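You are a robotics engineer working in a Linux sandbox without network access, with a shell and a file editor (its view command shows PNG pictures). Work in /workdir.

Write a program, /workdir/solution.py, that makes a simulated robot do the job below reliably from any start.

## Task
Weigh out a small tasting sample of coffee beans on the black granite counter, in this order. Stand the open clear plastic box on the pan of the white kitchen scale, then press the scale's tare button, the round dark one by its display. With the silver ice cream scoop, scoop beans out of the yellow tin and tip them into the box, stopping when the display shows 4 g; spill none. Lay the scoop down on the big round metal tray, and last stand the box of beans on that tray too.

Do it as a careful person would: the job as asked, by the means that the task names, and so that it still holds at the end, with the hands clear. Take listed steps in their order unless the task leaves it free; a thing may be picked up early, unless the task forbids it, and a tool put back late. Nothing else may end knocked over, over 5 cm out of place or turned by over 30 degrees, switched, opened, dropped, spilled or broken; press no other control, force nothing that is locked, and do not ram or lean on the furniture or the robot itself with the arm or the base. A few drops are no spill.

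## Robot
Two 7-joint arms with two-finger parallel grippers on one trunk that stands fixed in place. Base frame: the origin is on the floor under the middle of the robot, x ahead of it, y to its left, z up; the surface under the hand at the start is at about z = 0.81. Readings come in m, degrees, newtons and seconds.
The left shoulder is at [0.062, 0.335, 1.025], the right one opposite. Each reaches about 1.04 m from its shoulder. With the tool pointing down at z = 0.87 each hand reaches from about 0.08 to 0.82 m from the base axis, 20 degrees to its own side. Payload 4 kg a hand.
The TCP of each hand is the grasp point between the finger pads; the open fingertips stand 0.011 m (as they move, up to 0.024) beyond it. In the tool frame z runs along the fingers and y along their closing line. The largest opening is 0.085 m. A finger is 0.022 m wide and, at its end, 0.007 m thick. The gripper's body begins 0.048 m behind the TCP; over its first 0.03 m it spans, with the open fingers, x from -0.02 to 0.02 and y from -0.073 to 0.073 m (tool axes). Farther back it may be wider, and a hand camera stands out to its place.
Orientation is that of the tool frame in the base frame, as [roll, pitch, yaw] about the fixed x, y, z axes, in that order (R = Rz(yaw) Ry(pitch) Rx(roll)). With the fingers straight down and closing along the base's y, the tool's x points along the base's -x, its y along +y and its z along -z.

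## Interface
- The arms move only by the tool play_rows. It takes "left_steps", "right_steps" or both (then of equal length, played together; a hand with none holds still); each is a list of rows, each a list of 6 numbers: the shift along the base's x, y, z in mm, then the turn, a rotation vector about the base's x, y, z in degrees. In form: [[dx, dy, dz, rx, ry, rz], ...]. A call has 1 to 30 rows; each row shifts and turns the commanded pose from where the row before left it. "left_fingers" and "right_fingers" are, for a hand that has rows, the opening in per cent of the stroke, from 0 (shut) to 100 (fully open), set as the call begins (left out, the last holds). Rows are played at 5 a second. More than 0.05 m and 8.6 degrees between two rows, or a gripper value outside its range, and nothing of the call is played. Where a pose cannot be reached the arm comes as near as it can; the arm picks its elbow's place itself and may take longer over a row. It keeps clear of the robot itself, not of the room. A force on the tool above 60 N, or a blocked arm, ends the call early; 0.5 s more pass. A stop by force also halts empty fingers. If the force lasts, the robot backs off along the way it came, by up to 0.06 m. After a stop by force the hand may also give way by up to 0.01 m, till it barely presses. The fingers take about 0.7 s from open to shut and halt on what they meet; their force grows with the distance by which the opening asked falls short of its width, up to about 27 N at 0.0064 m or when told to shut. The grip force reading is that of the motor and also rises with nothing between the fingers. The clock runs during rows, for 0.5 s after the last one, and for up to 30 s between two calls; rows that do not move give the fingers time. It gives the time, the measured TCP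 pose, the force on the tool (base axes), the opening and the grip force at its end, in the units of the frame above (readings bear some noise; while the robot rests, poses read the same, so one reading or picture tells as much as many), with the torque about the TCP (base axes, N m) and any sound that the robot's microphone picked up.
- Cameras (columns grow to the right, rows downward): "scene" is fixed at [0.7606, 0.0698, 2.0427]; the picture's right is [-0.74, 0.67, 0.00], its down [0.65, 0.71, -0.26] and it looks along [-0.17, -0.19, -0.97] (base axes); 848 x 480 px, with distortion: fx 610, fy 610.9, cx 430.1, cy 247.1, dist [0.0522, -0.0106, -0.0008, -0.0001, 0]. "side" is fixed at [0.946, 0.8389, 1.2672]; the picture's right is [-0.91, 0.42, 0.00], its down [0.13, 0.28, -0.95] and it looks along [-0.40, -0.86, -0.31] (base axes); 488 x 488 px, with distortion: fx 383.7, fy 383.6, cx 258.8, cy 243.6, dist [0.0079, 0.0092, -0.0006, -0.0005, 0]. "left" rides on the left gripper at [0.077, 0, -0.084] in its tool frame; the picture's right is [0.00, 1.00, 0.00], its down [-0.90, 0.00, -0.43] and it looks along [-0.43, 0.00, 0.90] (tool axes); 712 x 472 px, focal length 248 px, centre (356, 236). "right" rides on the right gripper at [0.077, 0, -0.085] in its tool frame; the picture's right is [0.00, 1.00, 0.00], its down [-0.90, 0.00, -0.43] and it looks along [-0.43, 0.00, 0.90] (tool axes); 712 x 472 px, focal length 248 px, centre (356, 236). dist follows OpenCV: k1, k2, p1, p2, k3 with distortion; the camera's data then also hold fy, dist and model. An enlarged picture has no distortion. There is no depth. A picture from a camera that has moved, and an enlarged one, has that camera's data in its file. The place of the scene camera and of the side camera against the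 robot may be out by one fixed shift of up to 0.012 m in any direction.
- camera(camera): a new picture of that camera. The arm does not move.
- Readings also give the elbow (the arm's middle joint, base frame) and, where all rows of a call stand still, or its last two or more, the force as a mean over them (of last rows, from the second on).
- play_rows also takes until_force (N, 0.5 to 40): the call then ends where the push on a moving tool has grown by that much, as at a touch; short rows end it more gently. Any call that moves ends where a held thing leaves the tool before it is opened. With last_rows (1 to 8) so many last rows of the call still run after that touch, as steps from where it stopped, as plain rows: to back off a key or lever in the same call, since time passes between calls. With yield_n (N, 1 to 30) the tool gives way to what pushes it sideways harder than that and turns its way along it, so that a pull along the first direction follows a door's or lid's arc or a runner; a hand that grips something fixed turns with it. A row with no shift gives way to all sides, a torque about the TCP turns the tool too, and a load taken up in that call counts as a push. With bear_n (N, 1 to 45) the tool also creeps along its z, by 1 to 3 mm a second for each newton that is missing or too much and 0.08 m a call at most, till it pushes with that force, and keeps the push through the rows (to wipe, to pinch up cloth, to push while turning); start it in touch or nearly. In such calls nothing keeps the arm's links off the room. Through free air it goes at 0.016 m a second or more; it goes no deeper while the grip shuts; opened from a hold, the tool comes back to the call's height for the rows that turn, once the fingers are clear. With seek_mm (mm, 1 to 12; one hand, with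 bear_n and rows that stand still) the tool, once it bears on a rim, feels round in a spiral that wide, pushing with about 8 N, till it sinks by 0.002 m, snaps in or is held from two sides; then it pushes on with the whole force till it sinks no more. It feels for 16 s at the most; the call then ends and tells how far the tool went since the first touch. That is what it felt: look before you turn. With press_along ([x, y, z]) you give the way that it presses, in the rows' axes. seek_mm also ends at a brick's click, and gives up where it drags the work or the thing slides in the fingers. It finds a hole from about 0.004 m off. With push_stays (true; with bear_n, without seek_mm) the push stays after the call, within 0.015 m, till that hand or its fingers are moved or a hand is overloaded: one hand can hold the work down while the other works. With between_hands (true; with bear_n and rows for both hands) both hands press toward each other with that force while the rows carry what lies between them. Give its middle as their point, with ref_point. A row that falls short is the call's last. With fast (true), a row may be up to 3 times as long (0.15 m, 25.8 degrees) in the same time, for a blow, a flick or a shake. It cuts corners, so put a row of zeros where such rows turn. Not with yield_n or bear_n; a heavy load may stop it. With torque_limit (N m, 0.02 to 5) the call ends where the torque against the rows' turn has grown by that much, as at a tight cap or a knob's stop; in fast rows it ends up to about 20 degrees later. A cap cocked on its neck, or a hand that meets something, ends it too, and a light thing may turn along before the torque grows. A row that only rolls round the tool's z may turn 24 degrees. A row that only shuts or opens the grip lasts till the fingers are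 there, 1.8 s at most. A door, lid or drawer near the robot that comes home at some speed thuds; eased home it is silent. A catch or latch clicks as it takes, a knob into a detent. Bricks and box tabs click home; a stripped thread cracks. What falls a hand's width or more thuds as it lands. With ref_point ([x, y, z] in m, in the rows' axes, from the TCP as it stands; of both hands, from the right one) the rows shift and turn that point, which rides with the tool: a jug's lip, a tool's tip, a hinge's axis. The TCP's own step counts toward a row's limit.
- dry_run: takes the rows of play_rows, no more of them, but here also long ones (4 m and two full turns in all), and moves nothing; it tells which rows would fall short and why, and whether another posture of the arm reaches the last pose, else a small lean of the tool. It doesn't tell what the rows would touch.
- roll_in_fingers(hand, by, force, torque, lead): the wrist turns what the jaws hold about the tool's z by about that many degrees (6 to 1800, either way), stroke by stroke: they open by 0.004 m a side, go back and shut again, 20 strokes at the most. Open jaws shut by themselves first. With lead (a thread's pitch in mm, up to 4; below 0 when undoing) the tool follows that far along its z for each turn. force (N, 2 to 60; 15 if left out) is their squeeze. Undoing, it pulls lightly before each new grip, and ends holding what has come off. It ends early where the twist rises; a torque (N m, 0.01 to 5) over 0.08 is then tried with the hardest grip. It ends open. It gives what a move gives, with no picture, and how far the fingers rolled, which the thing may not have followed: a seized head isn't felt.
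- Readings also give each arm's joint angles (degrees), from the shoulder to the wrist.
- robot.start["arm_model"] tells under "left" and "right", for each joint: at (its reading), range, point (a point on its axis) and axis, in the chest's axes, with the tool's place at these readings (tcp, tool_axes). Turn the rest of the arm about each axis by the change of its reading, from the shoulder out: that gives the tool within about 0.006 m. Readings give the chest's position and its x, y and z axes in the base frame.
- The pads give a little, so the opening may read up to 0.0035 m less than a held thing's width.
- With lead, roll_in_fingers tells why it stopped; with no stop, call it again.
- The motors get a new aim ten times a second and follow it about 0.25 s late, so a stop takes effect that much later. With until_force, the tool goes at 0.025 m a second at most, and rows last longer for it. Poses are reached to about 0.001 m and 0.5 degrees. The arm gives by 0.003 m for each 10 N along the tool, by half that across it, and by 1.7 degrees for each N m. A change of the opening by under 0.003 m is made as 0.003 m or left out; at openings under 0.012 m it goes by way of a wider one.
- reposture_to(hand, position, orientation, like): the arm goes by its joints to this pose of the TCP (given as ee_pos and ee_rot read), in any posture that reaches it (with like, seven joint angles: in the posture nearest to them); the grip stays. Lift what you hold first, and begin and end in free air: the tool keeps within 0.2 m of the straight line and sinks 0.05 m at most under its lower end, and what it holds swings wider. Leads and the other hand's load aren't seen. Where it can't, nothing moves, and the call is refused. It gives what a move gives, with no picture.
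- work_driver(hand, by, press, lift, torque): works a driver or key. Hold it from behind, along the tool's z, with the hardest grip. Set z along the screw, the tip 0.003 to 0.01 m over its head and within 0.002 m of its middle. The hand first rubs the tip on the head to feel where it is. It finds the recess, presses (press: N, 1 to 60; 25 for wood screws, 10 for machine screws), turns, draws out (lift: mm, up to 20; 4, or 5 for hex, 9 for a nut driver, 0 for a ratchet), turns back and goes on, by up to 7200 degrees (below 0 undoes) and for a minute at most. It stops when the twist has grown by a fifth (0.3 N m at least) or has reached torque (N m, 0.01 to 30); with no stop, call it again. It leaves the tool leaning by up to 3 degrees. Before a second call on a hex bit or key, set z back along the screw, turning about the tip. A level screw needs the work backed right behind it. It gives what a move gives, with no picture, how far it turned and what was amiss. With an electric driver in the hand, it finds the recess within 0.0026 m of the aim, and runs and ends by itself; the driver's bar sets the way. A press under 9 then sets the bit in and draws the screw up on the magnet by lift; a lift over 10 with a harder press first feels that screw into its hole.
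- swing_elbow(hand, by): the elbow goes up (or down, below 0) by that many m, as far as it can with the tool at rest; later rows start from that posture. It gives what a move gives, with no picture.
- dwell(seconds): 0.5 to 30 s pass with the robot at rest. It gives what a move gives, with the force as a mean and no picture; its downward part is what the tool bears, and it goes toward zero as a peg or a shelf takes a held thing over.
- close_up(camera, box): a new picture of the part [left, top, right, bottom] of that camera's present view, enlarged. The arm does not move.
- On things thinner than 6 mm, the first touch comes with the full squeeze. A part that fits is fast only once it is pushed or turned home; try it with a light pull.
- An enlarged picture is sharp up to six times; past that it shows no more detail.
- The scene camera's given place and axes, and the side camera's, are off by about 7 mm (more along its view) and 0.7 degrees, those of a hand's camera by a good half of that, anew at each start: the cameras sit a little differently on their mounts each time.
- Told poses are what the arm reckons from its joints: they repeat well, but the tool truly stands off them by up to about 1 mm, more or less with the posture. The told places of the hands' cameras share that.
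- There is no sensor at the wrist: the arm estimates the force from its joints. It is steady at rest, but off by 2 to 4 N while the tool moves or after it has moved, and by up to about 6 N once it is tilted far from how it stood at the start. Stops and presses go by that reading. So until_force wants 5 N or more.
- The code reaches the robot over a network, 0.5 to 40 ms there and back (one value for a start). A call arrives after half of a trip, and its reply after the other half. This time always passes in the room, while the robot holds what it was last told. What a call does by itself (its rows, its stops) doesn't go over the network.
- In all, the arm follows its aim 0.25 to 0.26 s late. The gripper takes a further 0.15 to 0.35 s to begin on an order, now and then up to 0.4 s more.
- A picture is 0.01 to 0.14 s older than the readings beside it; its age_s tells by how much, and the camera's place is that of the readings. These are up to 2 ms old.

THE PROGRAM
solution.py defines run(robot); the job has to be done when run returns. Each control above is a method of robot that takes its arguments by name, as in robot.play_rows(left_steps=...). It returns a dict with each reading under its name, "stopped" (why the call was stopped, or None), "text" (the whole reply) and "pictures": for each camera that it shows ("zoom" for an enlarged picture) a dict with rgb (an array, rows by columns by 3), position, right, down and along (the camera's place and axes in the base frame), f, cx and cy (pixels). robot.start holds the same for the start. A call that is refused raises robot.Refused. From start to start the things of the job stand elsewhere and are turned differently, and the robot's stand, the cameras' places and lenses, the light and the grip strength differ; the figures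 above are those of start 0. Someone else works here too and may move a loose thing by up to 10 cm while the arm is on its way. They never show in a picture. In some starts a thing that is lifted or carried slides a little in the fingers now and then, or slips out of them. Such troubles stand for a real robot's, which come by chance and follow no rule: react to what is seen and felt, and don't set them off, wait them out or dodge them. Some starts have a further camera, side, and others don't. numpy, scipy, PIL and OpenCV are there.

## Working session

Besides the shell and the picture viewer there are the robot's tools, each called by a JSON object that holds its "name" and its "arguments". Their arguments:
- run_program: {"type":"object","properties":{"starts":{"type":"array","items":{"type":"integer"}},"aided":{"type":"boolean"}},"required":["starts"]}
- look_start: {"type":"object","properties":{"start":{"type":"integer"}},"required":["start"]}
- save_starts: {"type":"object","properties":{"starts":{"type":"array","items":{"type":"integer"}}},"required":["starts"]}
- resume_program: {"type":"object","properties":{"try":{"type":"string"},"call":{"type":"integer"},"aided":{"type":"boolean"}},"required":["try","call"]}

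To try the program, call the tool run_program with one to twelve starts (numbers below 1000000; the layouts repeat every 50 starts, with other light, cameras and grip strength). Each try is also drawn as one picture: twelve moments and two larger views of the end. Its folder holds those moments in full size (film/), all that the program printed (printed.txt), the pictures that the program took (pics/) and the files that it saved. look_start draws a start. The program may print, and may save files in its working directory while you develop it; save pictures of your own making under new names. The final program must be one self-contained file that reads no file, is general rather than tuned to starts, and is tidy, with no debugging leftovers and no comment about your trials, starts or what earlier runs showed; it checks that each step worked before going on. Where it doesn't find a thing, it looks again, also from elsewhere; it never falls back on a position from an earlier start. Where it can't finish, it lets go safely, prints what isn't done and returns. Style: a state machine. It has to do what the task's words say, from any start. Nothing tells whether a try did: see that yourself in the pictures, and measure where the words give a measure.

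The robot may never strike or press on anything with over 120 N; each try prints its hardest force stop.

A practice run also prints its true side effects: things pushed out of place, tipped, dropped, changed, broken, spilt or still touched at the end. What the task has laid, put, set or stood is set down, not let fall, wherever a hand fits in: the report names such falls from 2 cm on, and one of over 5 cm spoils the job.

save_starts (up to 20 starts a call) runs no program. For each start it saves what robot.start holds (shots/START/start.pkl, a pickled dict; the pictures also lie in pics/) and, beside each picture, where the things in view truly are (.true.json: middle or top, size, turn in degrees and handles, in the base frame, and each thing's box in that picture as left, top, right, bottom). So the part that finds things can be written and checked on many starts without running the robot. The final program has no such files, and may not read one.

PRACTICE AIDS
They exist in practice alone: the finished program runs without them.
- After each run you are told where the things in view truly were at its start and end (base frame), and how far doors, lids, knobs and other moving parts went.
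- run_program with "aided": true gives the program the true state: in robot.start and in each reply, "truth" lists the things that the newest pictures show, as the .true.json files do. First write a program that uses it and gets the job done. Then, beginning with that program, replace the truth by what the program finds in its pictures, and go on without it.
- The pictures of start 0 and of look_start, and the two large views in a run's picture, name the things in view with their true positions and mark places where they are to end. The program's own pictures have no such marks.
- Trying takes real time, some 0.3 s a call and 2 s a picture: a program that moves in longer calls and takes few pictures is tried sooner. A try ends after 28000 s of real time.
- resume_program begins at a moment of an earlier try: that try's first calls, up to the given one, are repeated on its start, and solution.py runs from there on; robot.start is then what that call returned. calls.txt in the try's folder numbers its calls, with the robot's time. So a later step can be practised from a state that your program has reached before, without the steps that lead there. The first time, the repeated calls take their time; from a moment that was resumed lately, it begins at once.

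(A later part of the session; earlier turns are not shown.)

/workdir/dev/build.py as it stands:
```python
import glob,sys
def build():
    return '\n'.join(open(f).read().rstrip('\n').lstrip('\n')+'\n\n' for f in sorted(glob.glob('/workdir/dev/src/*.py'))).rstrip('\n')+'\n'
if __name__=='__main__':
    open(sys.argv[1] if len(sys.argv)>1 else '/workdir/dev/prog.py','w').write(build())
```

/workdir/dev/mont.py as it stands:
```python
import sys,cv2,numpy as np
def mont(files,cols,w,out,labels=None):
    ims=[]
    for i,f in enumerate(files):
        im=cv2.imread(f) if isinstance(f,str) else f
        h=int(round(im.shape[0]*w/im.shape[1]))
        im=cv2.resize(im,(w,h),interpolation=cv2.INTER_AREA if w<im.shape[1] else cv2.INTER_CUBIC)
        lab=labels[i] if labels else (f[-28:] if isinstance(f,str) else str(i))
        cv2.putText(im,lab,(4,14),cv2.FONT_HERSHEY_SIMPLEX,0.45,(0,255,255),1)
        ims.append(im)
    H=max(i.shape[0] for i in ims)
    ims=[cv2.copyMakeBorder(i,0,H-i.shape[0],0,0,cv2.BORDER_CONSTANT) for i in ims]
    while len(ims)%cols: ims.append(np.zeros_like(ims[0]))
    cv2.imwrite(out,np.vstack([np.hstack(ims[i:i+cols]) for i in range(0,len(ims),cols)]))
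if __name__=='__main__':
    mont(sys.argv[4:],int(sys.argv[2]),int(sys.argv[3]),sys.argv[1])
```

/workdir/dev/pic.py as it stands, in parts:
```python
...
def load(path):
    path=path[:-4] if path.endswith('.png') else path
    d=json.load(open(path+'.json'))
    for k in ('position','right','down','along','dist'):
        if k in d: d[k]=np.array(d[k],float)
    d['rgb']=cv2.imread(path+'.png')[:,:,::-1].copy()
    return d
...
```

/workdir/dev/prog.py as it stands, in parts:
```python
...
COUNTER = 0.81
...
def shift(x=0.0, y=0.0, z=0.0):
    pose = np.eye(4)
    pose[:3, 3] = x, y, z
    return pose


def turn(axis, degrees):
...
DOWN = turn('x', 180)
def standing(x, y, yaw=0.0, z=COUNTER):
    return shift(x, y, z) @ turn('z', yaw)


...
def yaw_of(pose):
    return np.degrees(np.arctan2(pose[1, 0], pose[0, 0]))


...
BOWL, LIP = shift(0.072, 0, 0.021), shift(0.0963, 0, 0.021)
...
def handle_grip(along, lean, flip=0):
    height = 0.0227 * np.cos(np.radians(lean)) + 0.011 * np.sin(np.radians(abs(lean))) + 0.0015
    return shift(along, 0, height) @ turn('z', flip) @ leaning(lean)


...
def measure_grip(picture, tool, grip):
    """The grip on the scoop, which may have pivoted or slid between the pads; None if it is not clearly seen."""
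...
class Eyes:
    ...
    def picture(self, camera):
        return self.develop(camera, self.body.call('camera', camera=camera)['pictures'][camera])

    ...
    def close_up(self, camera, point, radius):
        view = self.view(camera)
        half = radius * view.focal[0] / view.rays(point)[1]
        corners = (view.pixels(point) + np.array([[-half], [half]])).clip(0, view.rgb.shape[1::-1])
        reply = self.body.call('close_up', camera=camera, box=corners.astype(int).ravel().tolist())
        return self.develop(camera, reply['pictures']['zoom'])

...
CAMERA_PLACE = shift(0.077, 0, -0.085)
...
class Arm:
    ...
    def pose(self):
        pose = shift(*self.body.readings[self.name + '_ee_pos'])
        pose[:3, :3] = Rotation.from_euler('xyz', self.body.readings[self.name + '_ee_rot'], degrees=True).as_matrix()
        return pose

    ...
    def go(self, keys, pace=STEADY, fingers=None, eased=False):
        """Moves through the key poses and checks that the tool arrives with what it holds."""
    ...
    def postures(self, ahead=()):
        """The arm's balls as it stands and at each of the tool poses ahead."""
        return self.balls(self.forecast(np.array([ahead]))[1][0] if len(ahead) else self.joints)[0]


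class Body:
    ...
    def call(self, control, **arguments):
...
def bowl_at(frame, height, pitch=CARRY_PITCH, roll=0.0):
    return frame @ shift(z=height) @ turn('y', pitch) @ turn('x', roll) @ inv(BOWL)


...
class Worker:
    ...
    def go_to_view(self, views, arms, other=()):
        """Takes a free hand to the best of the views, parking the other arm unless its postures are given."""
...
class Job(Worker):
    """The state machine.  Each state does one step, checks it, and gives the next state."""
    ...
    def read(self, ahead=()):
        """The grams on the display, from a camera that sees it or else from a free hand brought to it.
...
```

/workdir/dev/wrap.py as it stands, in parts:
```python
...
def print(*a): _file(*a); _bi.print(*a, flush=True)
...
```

View /tmp/m.png

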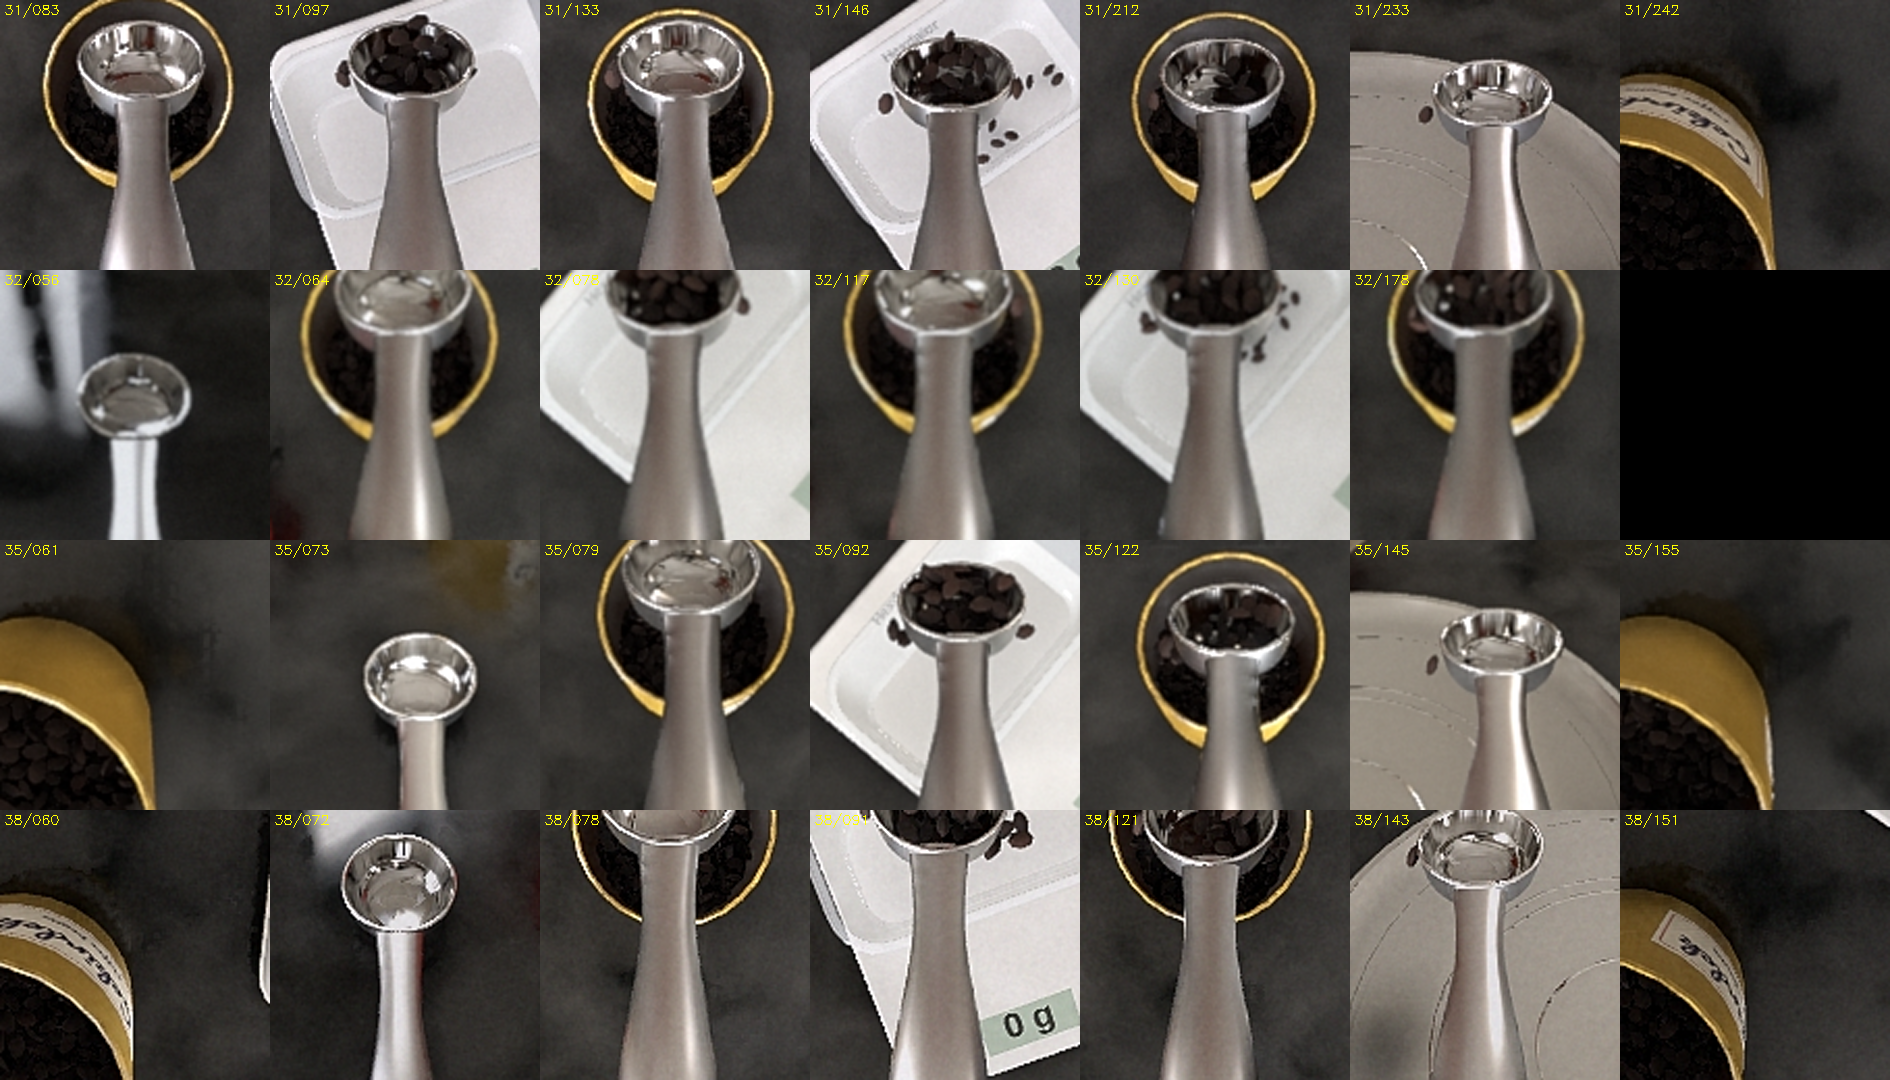

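```bash
cd /workdir; ls -t dev | head -70 | tr '\n' ' '; echo; grep -l "resum" dev/*.py; grep -n "close_up\|camera" runs/024_start32/calls.txt | tail -22; sed -n '150,172p' runs/024_start32/calls.txt
```

```text
final.py sol_024_clean.py prog.py src fake_rand.py sol_023.py t_grip6.py t_grip5.py t_grip4.py sol_022.py post.sh sol_021.py wrap.py count.py sol_020.py fake.py t_ik2.py t_ik.py sol_017.py beans.py t_read.py log.sh t_scene2.py t_spot.py replay.py ed.py t_box.py t_faint.py t_grip3.py t_grip2.py t_grip.py mk.sh lay.py t_hand.py mkdigits.py t_digits.py t_scene.py build.py steps.py zooms.py __pycache__ exp.py kin.py pic.py base.py mont.py summ.py 
133:133 193.9 s close_up
135:135 195.4 s close_up
137:137 197.0 s close_up
139:139 198.6 s close_up
141:141 200.3 s close_up
143:143 201.9 s close_up
145:145 203.1 s close_up
147:147 204.3 s close_up
149:149 207.1 s close_up
152:152 213.7 s camera
154:154 217.1 s close_up
161:161 237.6 s close_up
163:163 238.6 s close_up
165:165 239.9 s close_up
167:167 241.1 s close_up
168:168 241.2 s camera
176:176 266.7 s camera
181:181 274.4 s camera
186:186 282.2 s camera
188:188 287.2 s camera
194:194 301.6 s camera
199:199 310.0 s camera
150 208.7 s play_rows
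151 213.6 s play_rows
152 213.7 s camera
153 217.0 s play_rows
154 217.1 s close_up
155 221.6 s play_rows
156 222.9 s play_rows
157 227.3 s play_rows
158 231.8 s play_rows
159 233.2 s play_rows
160 237.6 s play_rows
161 237.6 s close_up
162 238.6 s play_rows
163 238.6 s close_up
164 239.9 s dwell
165 239.9 s close_up
166 241.1 s dwell
167 241.1 s close_up
168 241.2 s camera
169 242.6 s play_rows
170 248.9 s play_rows
171 253.9 s play_rows
172 255.4 s play_rows
```

{"name": "save_starts", "arguments": {"starts": [30,31,32,33,34,35,36,37,38,39]}}

```text
shots/30: start.pkl, pics/000_scene.true.json, pics/000_right.true.json, pics/000_left.true.json, pics/000_side.true.json
shots/31: start.pkl, pics/000_scene.true.json, pics/000_right.true.json, pics/000_left.true.json, pics/000_side.true.json
shots/32: start.pkl, pics/000_scene.true.json, pics/000_right.true.json, pics/000_left.true.json, pics/000_side.true.json
shots/33: start.pkl, pics/000_scene.true.json, pics/000_right.true.json, pics/000_left.true.json, pics/000_side.true.json
shots/34: start.pkl, pics/000_scene.true.json, pics/000_right.true.json, pics/000_left.true.json, pics/000_side.true.json
shots/35: start.pkl, pics/000_scene.true.json, pics/000_right.true.json, pics/000_left.true.json, pics/000_side.true.json
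shots/36: start.pkl, pics/000_scene.true.json, pics/000_right.true.json, pics/000_left.true.json, pics/000_side.true.json
shots/37: start.pkl, pics/000_scene.true.json, pics/000_right.true.json, pics/000_left.true.json, pics/000_side.true.json
shots/38: start.pkl, pics/000_scene.true.json, pics/000_right.true.json, pics/000_left.true.json, pics/000_side.true.json
shots/39: start.pkl, pics/000_scene.true.json, pics/000_right.true.json, pics/000_left.true.json, pics/000_side.true.json
```

```bash
cd /workdir; cat > dev/mkexp.py <<'EOF'
"""mkexp.py START body.py: solution.py = prog + resume helper + body"""
import sys,pickle,base64,numpy as np
n=int(sys.argv[1]); st=pickle.load(open(f'/workdir/shots/{n}/start.pkl','rb'))
for p in st['pictures'].values(): p['rgb']=p['rgb'].shape
helper='''

import pickle,base64
np.set_printoptions(suppress=True,precision=1,linewidth=200)
def resumed_job(robot):
    st=pickle.loads(base64.b64decode(%r))
    for p in st['pictures'].values(): p['rgb']=np.zeros(p['rgb'],np.uint8)
    now=robot.start
    class R:
        start=st
        def __getattr__(s,k): return getattr(robot,k)
    j=Job(R()); j.body.readings.update({k:v for k,v in now.items() if k!='arm_model'}); j.body.call('dwell',seconds=0.5)
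    return j
'''%base64.b64encode(pickle.dumps(st))
open('/workdir/solution.py','w').write(open('/workdir/dev/prog.py').read()+helper+open(sys.argv[2]).read())
EOF
cat > dev/x1.py <<'EOF'
def run(robot):
    j=resumed_job(robot); L,R=j.arms
    j.scale.pose=standing(0.57,-0.058,0); j.box.pose=standing(0.598,-0.058,90,COUNTER+0.018); j.tin.pose=standing(0.707,0.236); j.tray.pose=standing(0.842,-0.542)
    j.mug.pose=standing(0.75,0.38); j.lid.pose=standing(0.43,-0.458,90)
    L.holding=j.scoop; L.grip=handle_grip(-0.055,60); L.gripped_width=L.width
    for lean in (60,48):
        g=measure_grip(j.eyes.picture('left'),L.pose,handle_grip(-0.055,lean))
        if g is not None: L.grip=g; break
    sc=L.pose@inv(L.grip); print('bowl',1000*(sc@BOWL)[:3,3],yaw_of(sc),lean)
    F=standing(0.6,0.0,-60)
    L.go([bowl_at(F,0.17,10)@L.grip],eased=True)
    b=(L.pose@inv(L.grip)@BOWL@shift(z=-0.008))[:3,3]
    j.eyes.close_up('left',b,0.045)
    post=L.postures()
    for tilt in (0,50,85,100):
        for side in range(0,360,45) if tilt else [0]:
            views=[(0,shift(*b)@turn('z',side)@turn('y',tilt)@turn('z',roll-side)@shift(z=0.17)@DOWN@turn('y',-5)@inv(CAMERA_PLACE)) for roll in range(0,360,30)]
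            try:
                j.go_to_view(views,[R],post)
            except Trouble as e: continue
            print('view',tilt,side); j.eyes.close_up('right',b,0.045)
EOF
python dev/mkexp.py 32 dev/x1.py
```

```text
(no output)
```

{"name": "resume_program", "arguments": {"try": "024_start32", "call": 162}}

```text
start 32: the program ran to its end; ended at 266 s after 18 calls; force stops 0; side effects: ice cream scoop is still touched; picture: runs/026_start32/film.png
truly, at the start (base frame, m): food box middle [0.396, -0.157, 0.84], turned -88.0 degrees; kitchen scale pan top [0.588, -0.058, 0.828], turned -90.0 degrees; kitchen scale tare button middle [0.484, -0.113, 0.829], slid to -0.0 (shut 0.0, open 0.002); ice cream scoop middle [0.5, 0.333, 0.823], turned 107.0 degrees; coffee bean tin middle [0.7, 0.245, 0.852], turned -59.0 degrees; serving tray middle [0.842, -0.542, 0.819], turned 158.0 degrees; lid middle [0.43, -0.458, 0.818], turned -90.0 degrees; kitchen scale middle [0.57, -0.058, 0.819], turned -90.0 degrees
truly, at the end (base frame, m): food box middle [0.599, -0.059, 0.858], turned -90.0 degrees; kitchen scale pan top [0.588, -0.058, 0.828], turned -90.0 degrees; kitchen scale tare button middle [0.484, -0.113, 0.829], slid to -0.0 (shut 0.0, open 0.002); ice cream scoop middle [0.563, 0.061, 0.979], turned -60.0 degrees; coffee bean tin middle [0.707, 0.236, 0.852], turned -60.0 degrees; serving tray middle [0.842, -0.542, 0.819], turned 158.0 degrees; kitchen scale middle [0.57, -0.058, 0.819], turned -90.0 degrees; enamel mug middle [0.75, 0.377, 0.848], turned -90.0 degrees; lid middle [0.43, -0.458, 0.818], turned -90.0 degrees
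truly, parts that move: kitchen scale tare button slides from 0 (shut) to 2 (open) mm: -0 at the start, -0 to 1.6 on the way, -0 at the end
bowl [708.1 237.  959.2] -30.012984836640058 60
view 0 0
view 50 180
view 50 225
view 50 270
view 85 180
view 85 270
view 100 270
```

```bash
cd /workdir; ls runs/026_start32/pics | grep png; python dev/mont.py /tmp/m.png 4 480 runs/026_start32/pics/*_zoom.png; cmp solution.py dev/sol_024_clean.py
```

```text
193_left.png
195_zoom.png
198_zoom.png
200_zoom.png
202_zoom.png
204_zoom.png
206_zoom.png
209_zoom.png
211_zoom.pngcmp: EOF on ‘dev/sol_024_clean.py’ after byte 88474, line 1816
```

View /tmp/m.png

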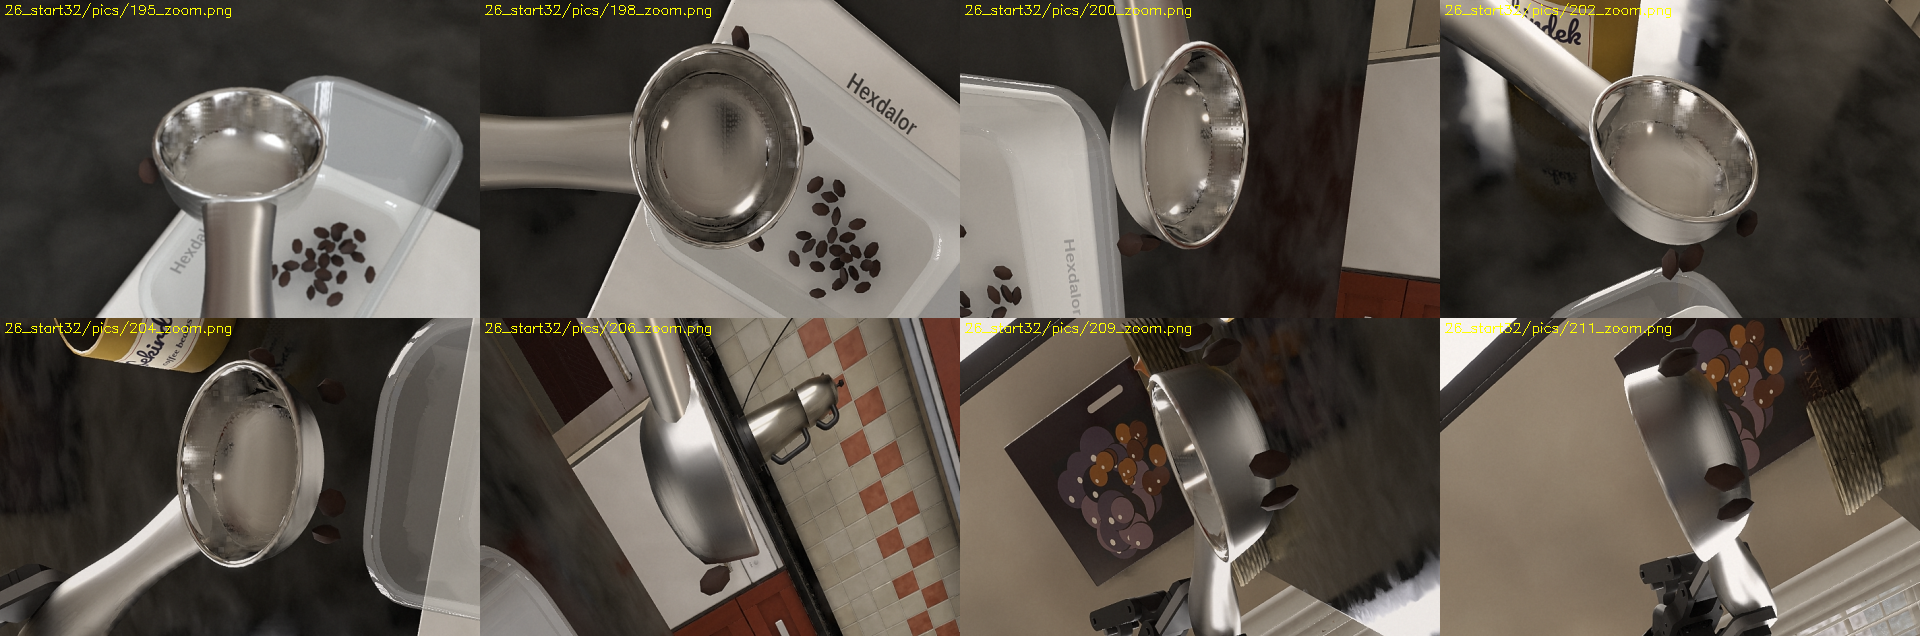

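```bash
cd /workdir && cp dev/sol_024_clean.py solution.py && python dev/build.py /tmp/chk.py && diff /tmp/chk.py solution.py && echo same; cat dev/x1.py; cat dev/mkexp.py; cat dev/src/50_scooping.py
```

```text
same
def run(robot):
    j=resumed_job(robot); L,R=j.arms
    j.scale.pose=standing(0.57,-0.058,0); j.box.pose=standing(0.598,-0.058,90,COUNTER+0.018); j.tin.pose=standing(0.707,0.236); j.tray.pose=standing(0.842,-0.542)
    j.mug.pose=standing(0.75,0.38); j.lid.pose=standing(0.43,-0.458,90)
    L.holding=j.scoop; L.grip=handle_grip(-0.055,60); L.gripped_width=L.width
    for lean in (60,48):
        g=measure_grip(j.eyes.picture('left'),L.pose,handle_grip(-0.055,lean))
        if g is not None: L.grip=g; break
    sc=L.pose@inv(L.grip); print('bowl',1000*(sc@BOWL)[:3,3],yaw_of(sc),lean)
    F=standing(0.6,0.0,-60)
    L.go([bowl_at(F,0.17,10)@L.grip],eased=True)
    b=(L.pose@inv(L.grip)@BOWL@shift(z=-0.008))[:3,3]
    j.eyes.close_up('left',b,0.045)
    post=L.postures()
    for tilt in (0,50,85,100):
        for side in range(0,360,45) if tilt else [0]:
            views=[(0,shift(*b)@turn('z',side)@turn('y',tilt)@turn('z',roll-side)@shift(z=0.17)@DOWN@turn('y',-5)@inv(CAMERA_PLACE)) for roll in range(0,360,30)]
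            try:
                j.go_to_view(views,[R],post)
            except Trouble as e: continue
            print('view',tilt,side); j.eyes.close_up('right',b,0.045)
"""mkexp.py START body.py: solution.py = prog + resume helper + body"""
import sys,pickle,base64,numpy as np
n=int(sys.argv[1]); st=pickle.load(open(f'/workdir/shots/{n}/start.pkl','rb'))
for p in st['pictures'].values(): p['rgb']=p['rgb'].shape
helper='''

import pickle,base64
np.set_printoptions(suppress=True,precision=1,linewidth=200)
def resumed_job(robot):
    st=pickle.loads(base64.b64decode(%r))
    for p in st['pictures'].values(): p['rgb']=np.zeros(p['rgb'],np.uint8)
    now=robot.start
    class R:
        start=st
        def __getattr__(s,k): return getattr(robot,k)
    j=Job(R()); j.body.readings.update({k:v for k,v in now.items() if k!='arm_model'}); j.body.call('dwell',seconds=0.5)
    return j
'''%base64.b64encode(pickle.dumps(st))
open('/workdir/solution.py','w').write(open('/workdir/dev/prog.py').read()+helper+open(sys.argv[2]).read())

# ---------------------------------------------------------------------------------------- scooping

# These give poses of the scoop.  A frame lies on the floor of the tin or the box, its x the way that the scoop heads.
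CARRY_PITCH = 35
CARRY_HEIGHT, MOUTH_HEIGHT, POUR_HEIGHT = 0.145, 0.078, 0.056
DIG_DEPTH = 0.02
FULL_TILT = 88
EMPTYING_ROLL = 85


class Scooping(NamedTuple):
    """A plan for a dig and the pour that follows it."""
    cost: float
    tin_frame: np.ndarray
    box_frame: np.ndarray
    roll_side: int

    def above(self):
        return bowl_at(at_height(self.box_frame, COUNTER), CARRY_HEIGHT)

    def tipped(self, tilt):
        return bowl_at(self.box_frame, POUR_HEIGHT, roll=self.roll_side * roll_for(tilt))


def bowl_at(frame, height, pitch=CARRY_PITCH, roll=0.0):
    return frame @ shift(z=height) @ turn('y', pitch) @ turn('x', roll) @ inv(BOWL)


def lip_at(frame, ahead, height, pitch):
    return frame @ shift(ahead, 0, height) @ turn('y', pitch) @ inv(LIP)


def roll_for(tilt):
    """The roll that, at the carrying pitch, tilts the bowl so far from level."""
    return np.degrees(np.arccos(np.cos(np.radians(tilt)) / np.cos(np.radians(CARRY_PITCH))))


def rolling(frame, height, first, last, pitch=CARRY_PITCH, step=15):
    return [bowl_at(frame, height, pitch, roll)
            for roll in np.linspace(first, last, int(abs(last - first) / step) + 2)[1:]]


def plunge(frame):
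    """From the tin's mouth down to the beans, steep enough for the handle to clear the rim."""
    return [bowl_at(frame, MOUTH_HEIGHT, pitch) for pitch in (47, 58)] + [lip_at(frame, 0.008, 0.05, 68)]


def dig_stroke(frame, depth):
    """Into the beans, across the tin, and straight up."""
    keys = [(0.008, depth, 68), (0.016, depth, 62), (0.024, depth, 56), (0.032, depth, 52), (0.032, 0.052, 50)]
    return [lip_at(frame, *key) for key in keys]


def settling(frame):
    """Rocks the full bowl in the tin's mouth, so that loose beans fall back there and not on the way."""
    return [bowl_at(frame, MOUTH_HEIGHT - 0.004, 42), bowl_at(frame, MOUTH_HEIGHT, 28),
            *rolling(frame, MOUTH_HEIGHT, 0, 22, 28), *rolling(frame, MOUTH_HEIGHT, 22, -22, 28),
            bowl_at(frame, MOUTH_HEIGHT, 32, -10), bowl_at(frame, MOUTH_HEIGHT)]


def overturning(frame, by, pitch, roll):
    """In the tin's mouth, first turns the scoop by so much and to that pitch, then rolls its bowl over."""
    upright, turned, rolled = (0, CARRY_PITCH, 0), (by, pitch, 0), (by, pitch, roll)
    keys = [*np.linspace(upright, turned, 6, endpoint=False), *np.linspace(turned, rolled, 7)]
    return [bowl_at(frame @ turn('z', yaw), MOUTH_HEIGHT, *angles) for yaw, *angles in keys]


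def pouring_frames(box_pose):
    """Frames in the box, and sides to roll to, from which the beans fall along its length."""
    return [(abs(angle - 45) / 50, box_pose @ turn('z', end) @ shift(-0.015) @ turn('z', side * angle), side)
            for end, side, angle in product((0, 180), (1, -1), (25, 40, 55, 70))]


def plan_pours(arm, grip, box_pose, blocks, digs):
    """The pairs of one of the digs (cost, frame, joints) and a pour after it that work, cheapest first."""
    pairs = list(product(digs, pouring_frames(box_pose)))
    routes = [np.array([bowl_at(at_height(frame, COUNTER), CARRY_HEIGHT), bowl_at(frame, POUR_HEIGHT),
                        *rolling(frame, POUR_HEIGHT, 0, side * roll_for(FULL_TILT), step=45)]) @ grip
              for _, (_, frame, side) in pairs]
    costs = [dig[0] + pour[0] + abs(wrapped(yaw_of(pour[1]) - yaw_of(dig[1]))) / 200 for dig, pour in pairs]
    choices = arm.rank(routes, np.array(costs), blocks, np.reshape([dig[2] for dig, _ in pairs], (-1, 7)))
    return [Scooping(choice.cost, pairs[choice.index][0][1], *pairs[choice.index][1][1:]) for choice in choices]


def plan_digs(arm, grip, tin_pose, blocks, joints=None):
    """The digs (cost, frame, joints at the end) that work, cheapest first."""
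    frames = [standing(*tin_pose[:2, 3], heading) for heading in range(0, 360, 15)]
    routes = [np.array([bowl_at(frame, CARRY_HEIGHT), bowl_at(frame, MOUTH_HEIGHT), plunge(frame)[-1],
                        *dig_stroke(frame, DIG_DEPTH)[::3], bowl_at(frame, MOUTH_HEIGHT, 28, 22),
                        bowl_at(frame, MOUTH_HEIGHT, 28, -22), bowl_at(frame, CARRY_HEIGHT)]) @ grip
              for frame in frames]
    return [(dig.cost, frames[dig.index], dig.joints) for dig in arm.rank(routes, 0, blocks, joints)]


def plan_tipping(arm, grip, frame, side, blocks, joints=None):
    """The furthest roll to one side that the wrist allows in the tin's mouth, and the tool's route to it."""
    options = list(product(range(-90, 91, 15), (35, 48, 62), (115, 100, 85, 65, 45)))
    routes = np.array([overturning(frame, by, pitch, side * roll) for by, pitch, roll in options]) @ grip
    for choice in arm.rank(routes, np.array([(115 - roll) / 20 for _, _, roll in options]), blocks, joints):
        return options[choice.index][2], list(routes[choice.index])
    return 0, []


def plan_scooping(arm, grip, tin_pose, box_pose, blocks, joints=None):
    """The best headings for a dig and for the pour that follows it, or None."""
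    digs = plan_digs(arm, grip, tin_pose, blocks, joints)[:6]
    return next(iter(plan_pours(arm, grip, box_pose, blocks, digs)), None)
```

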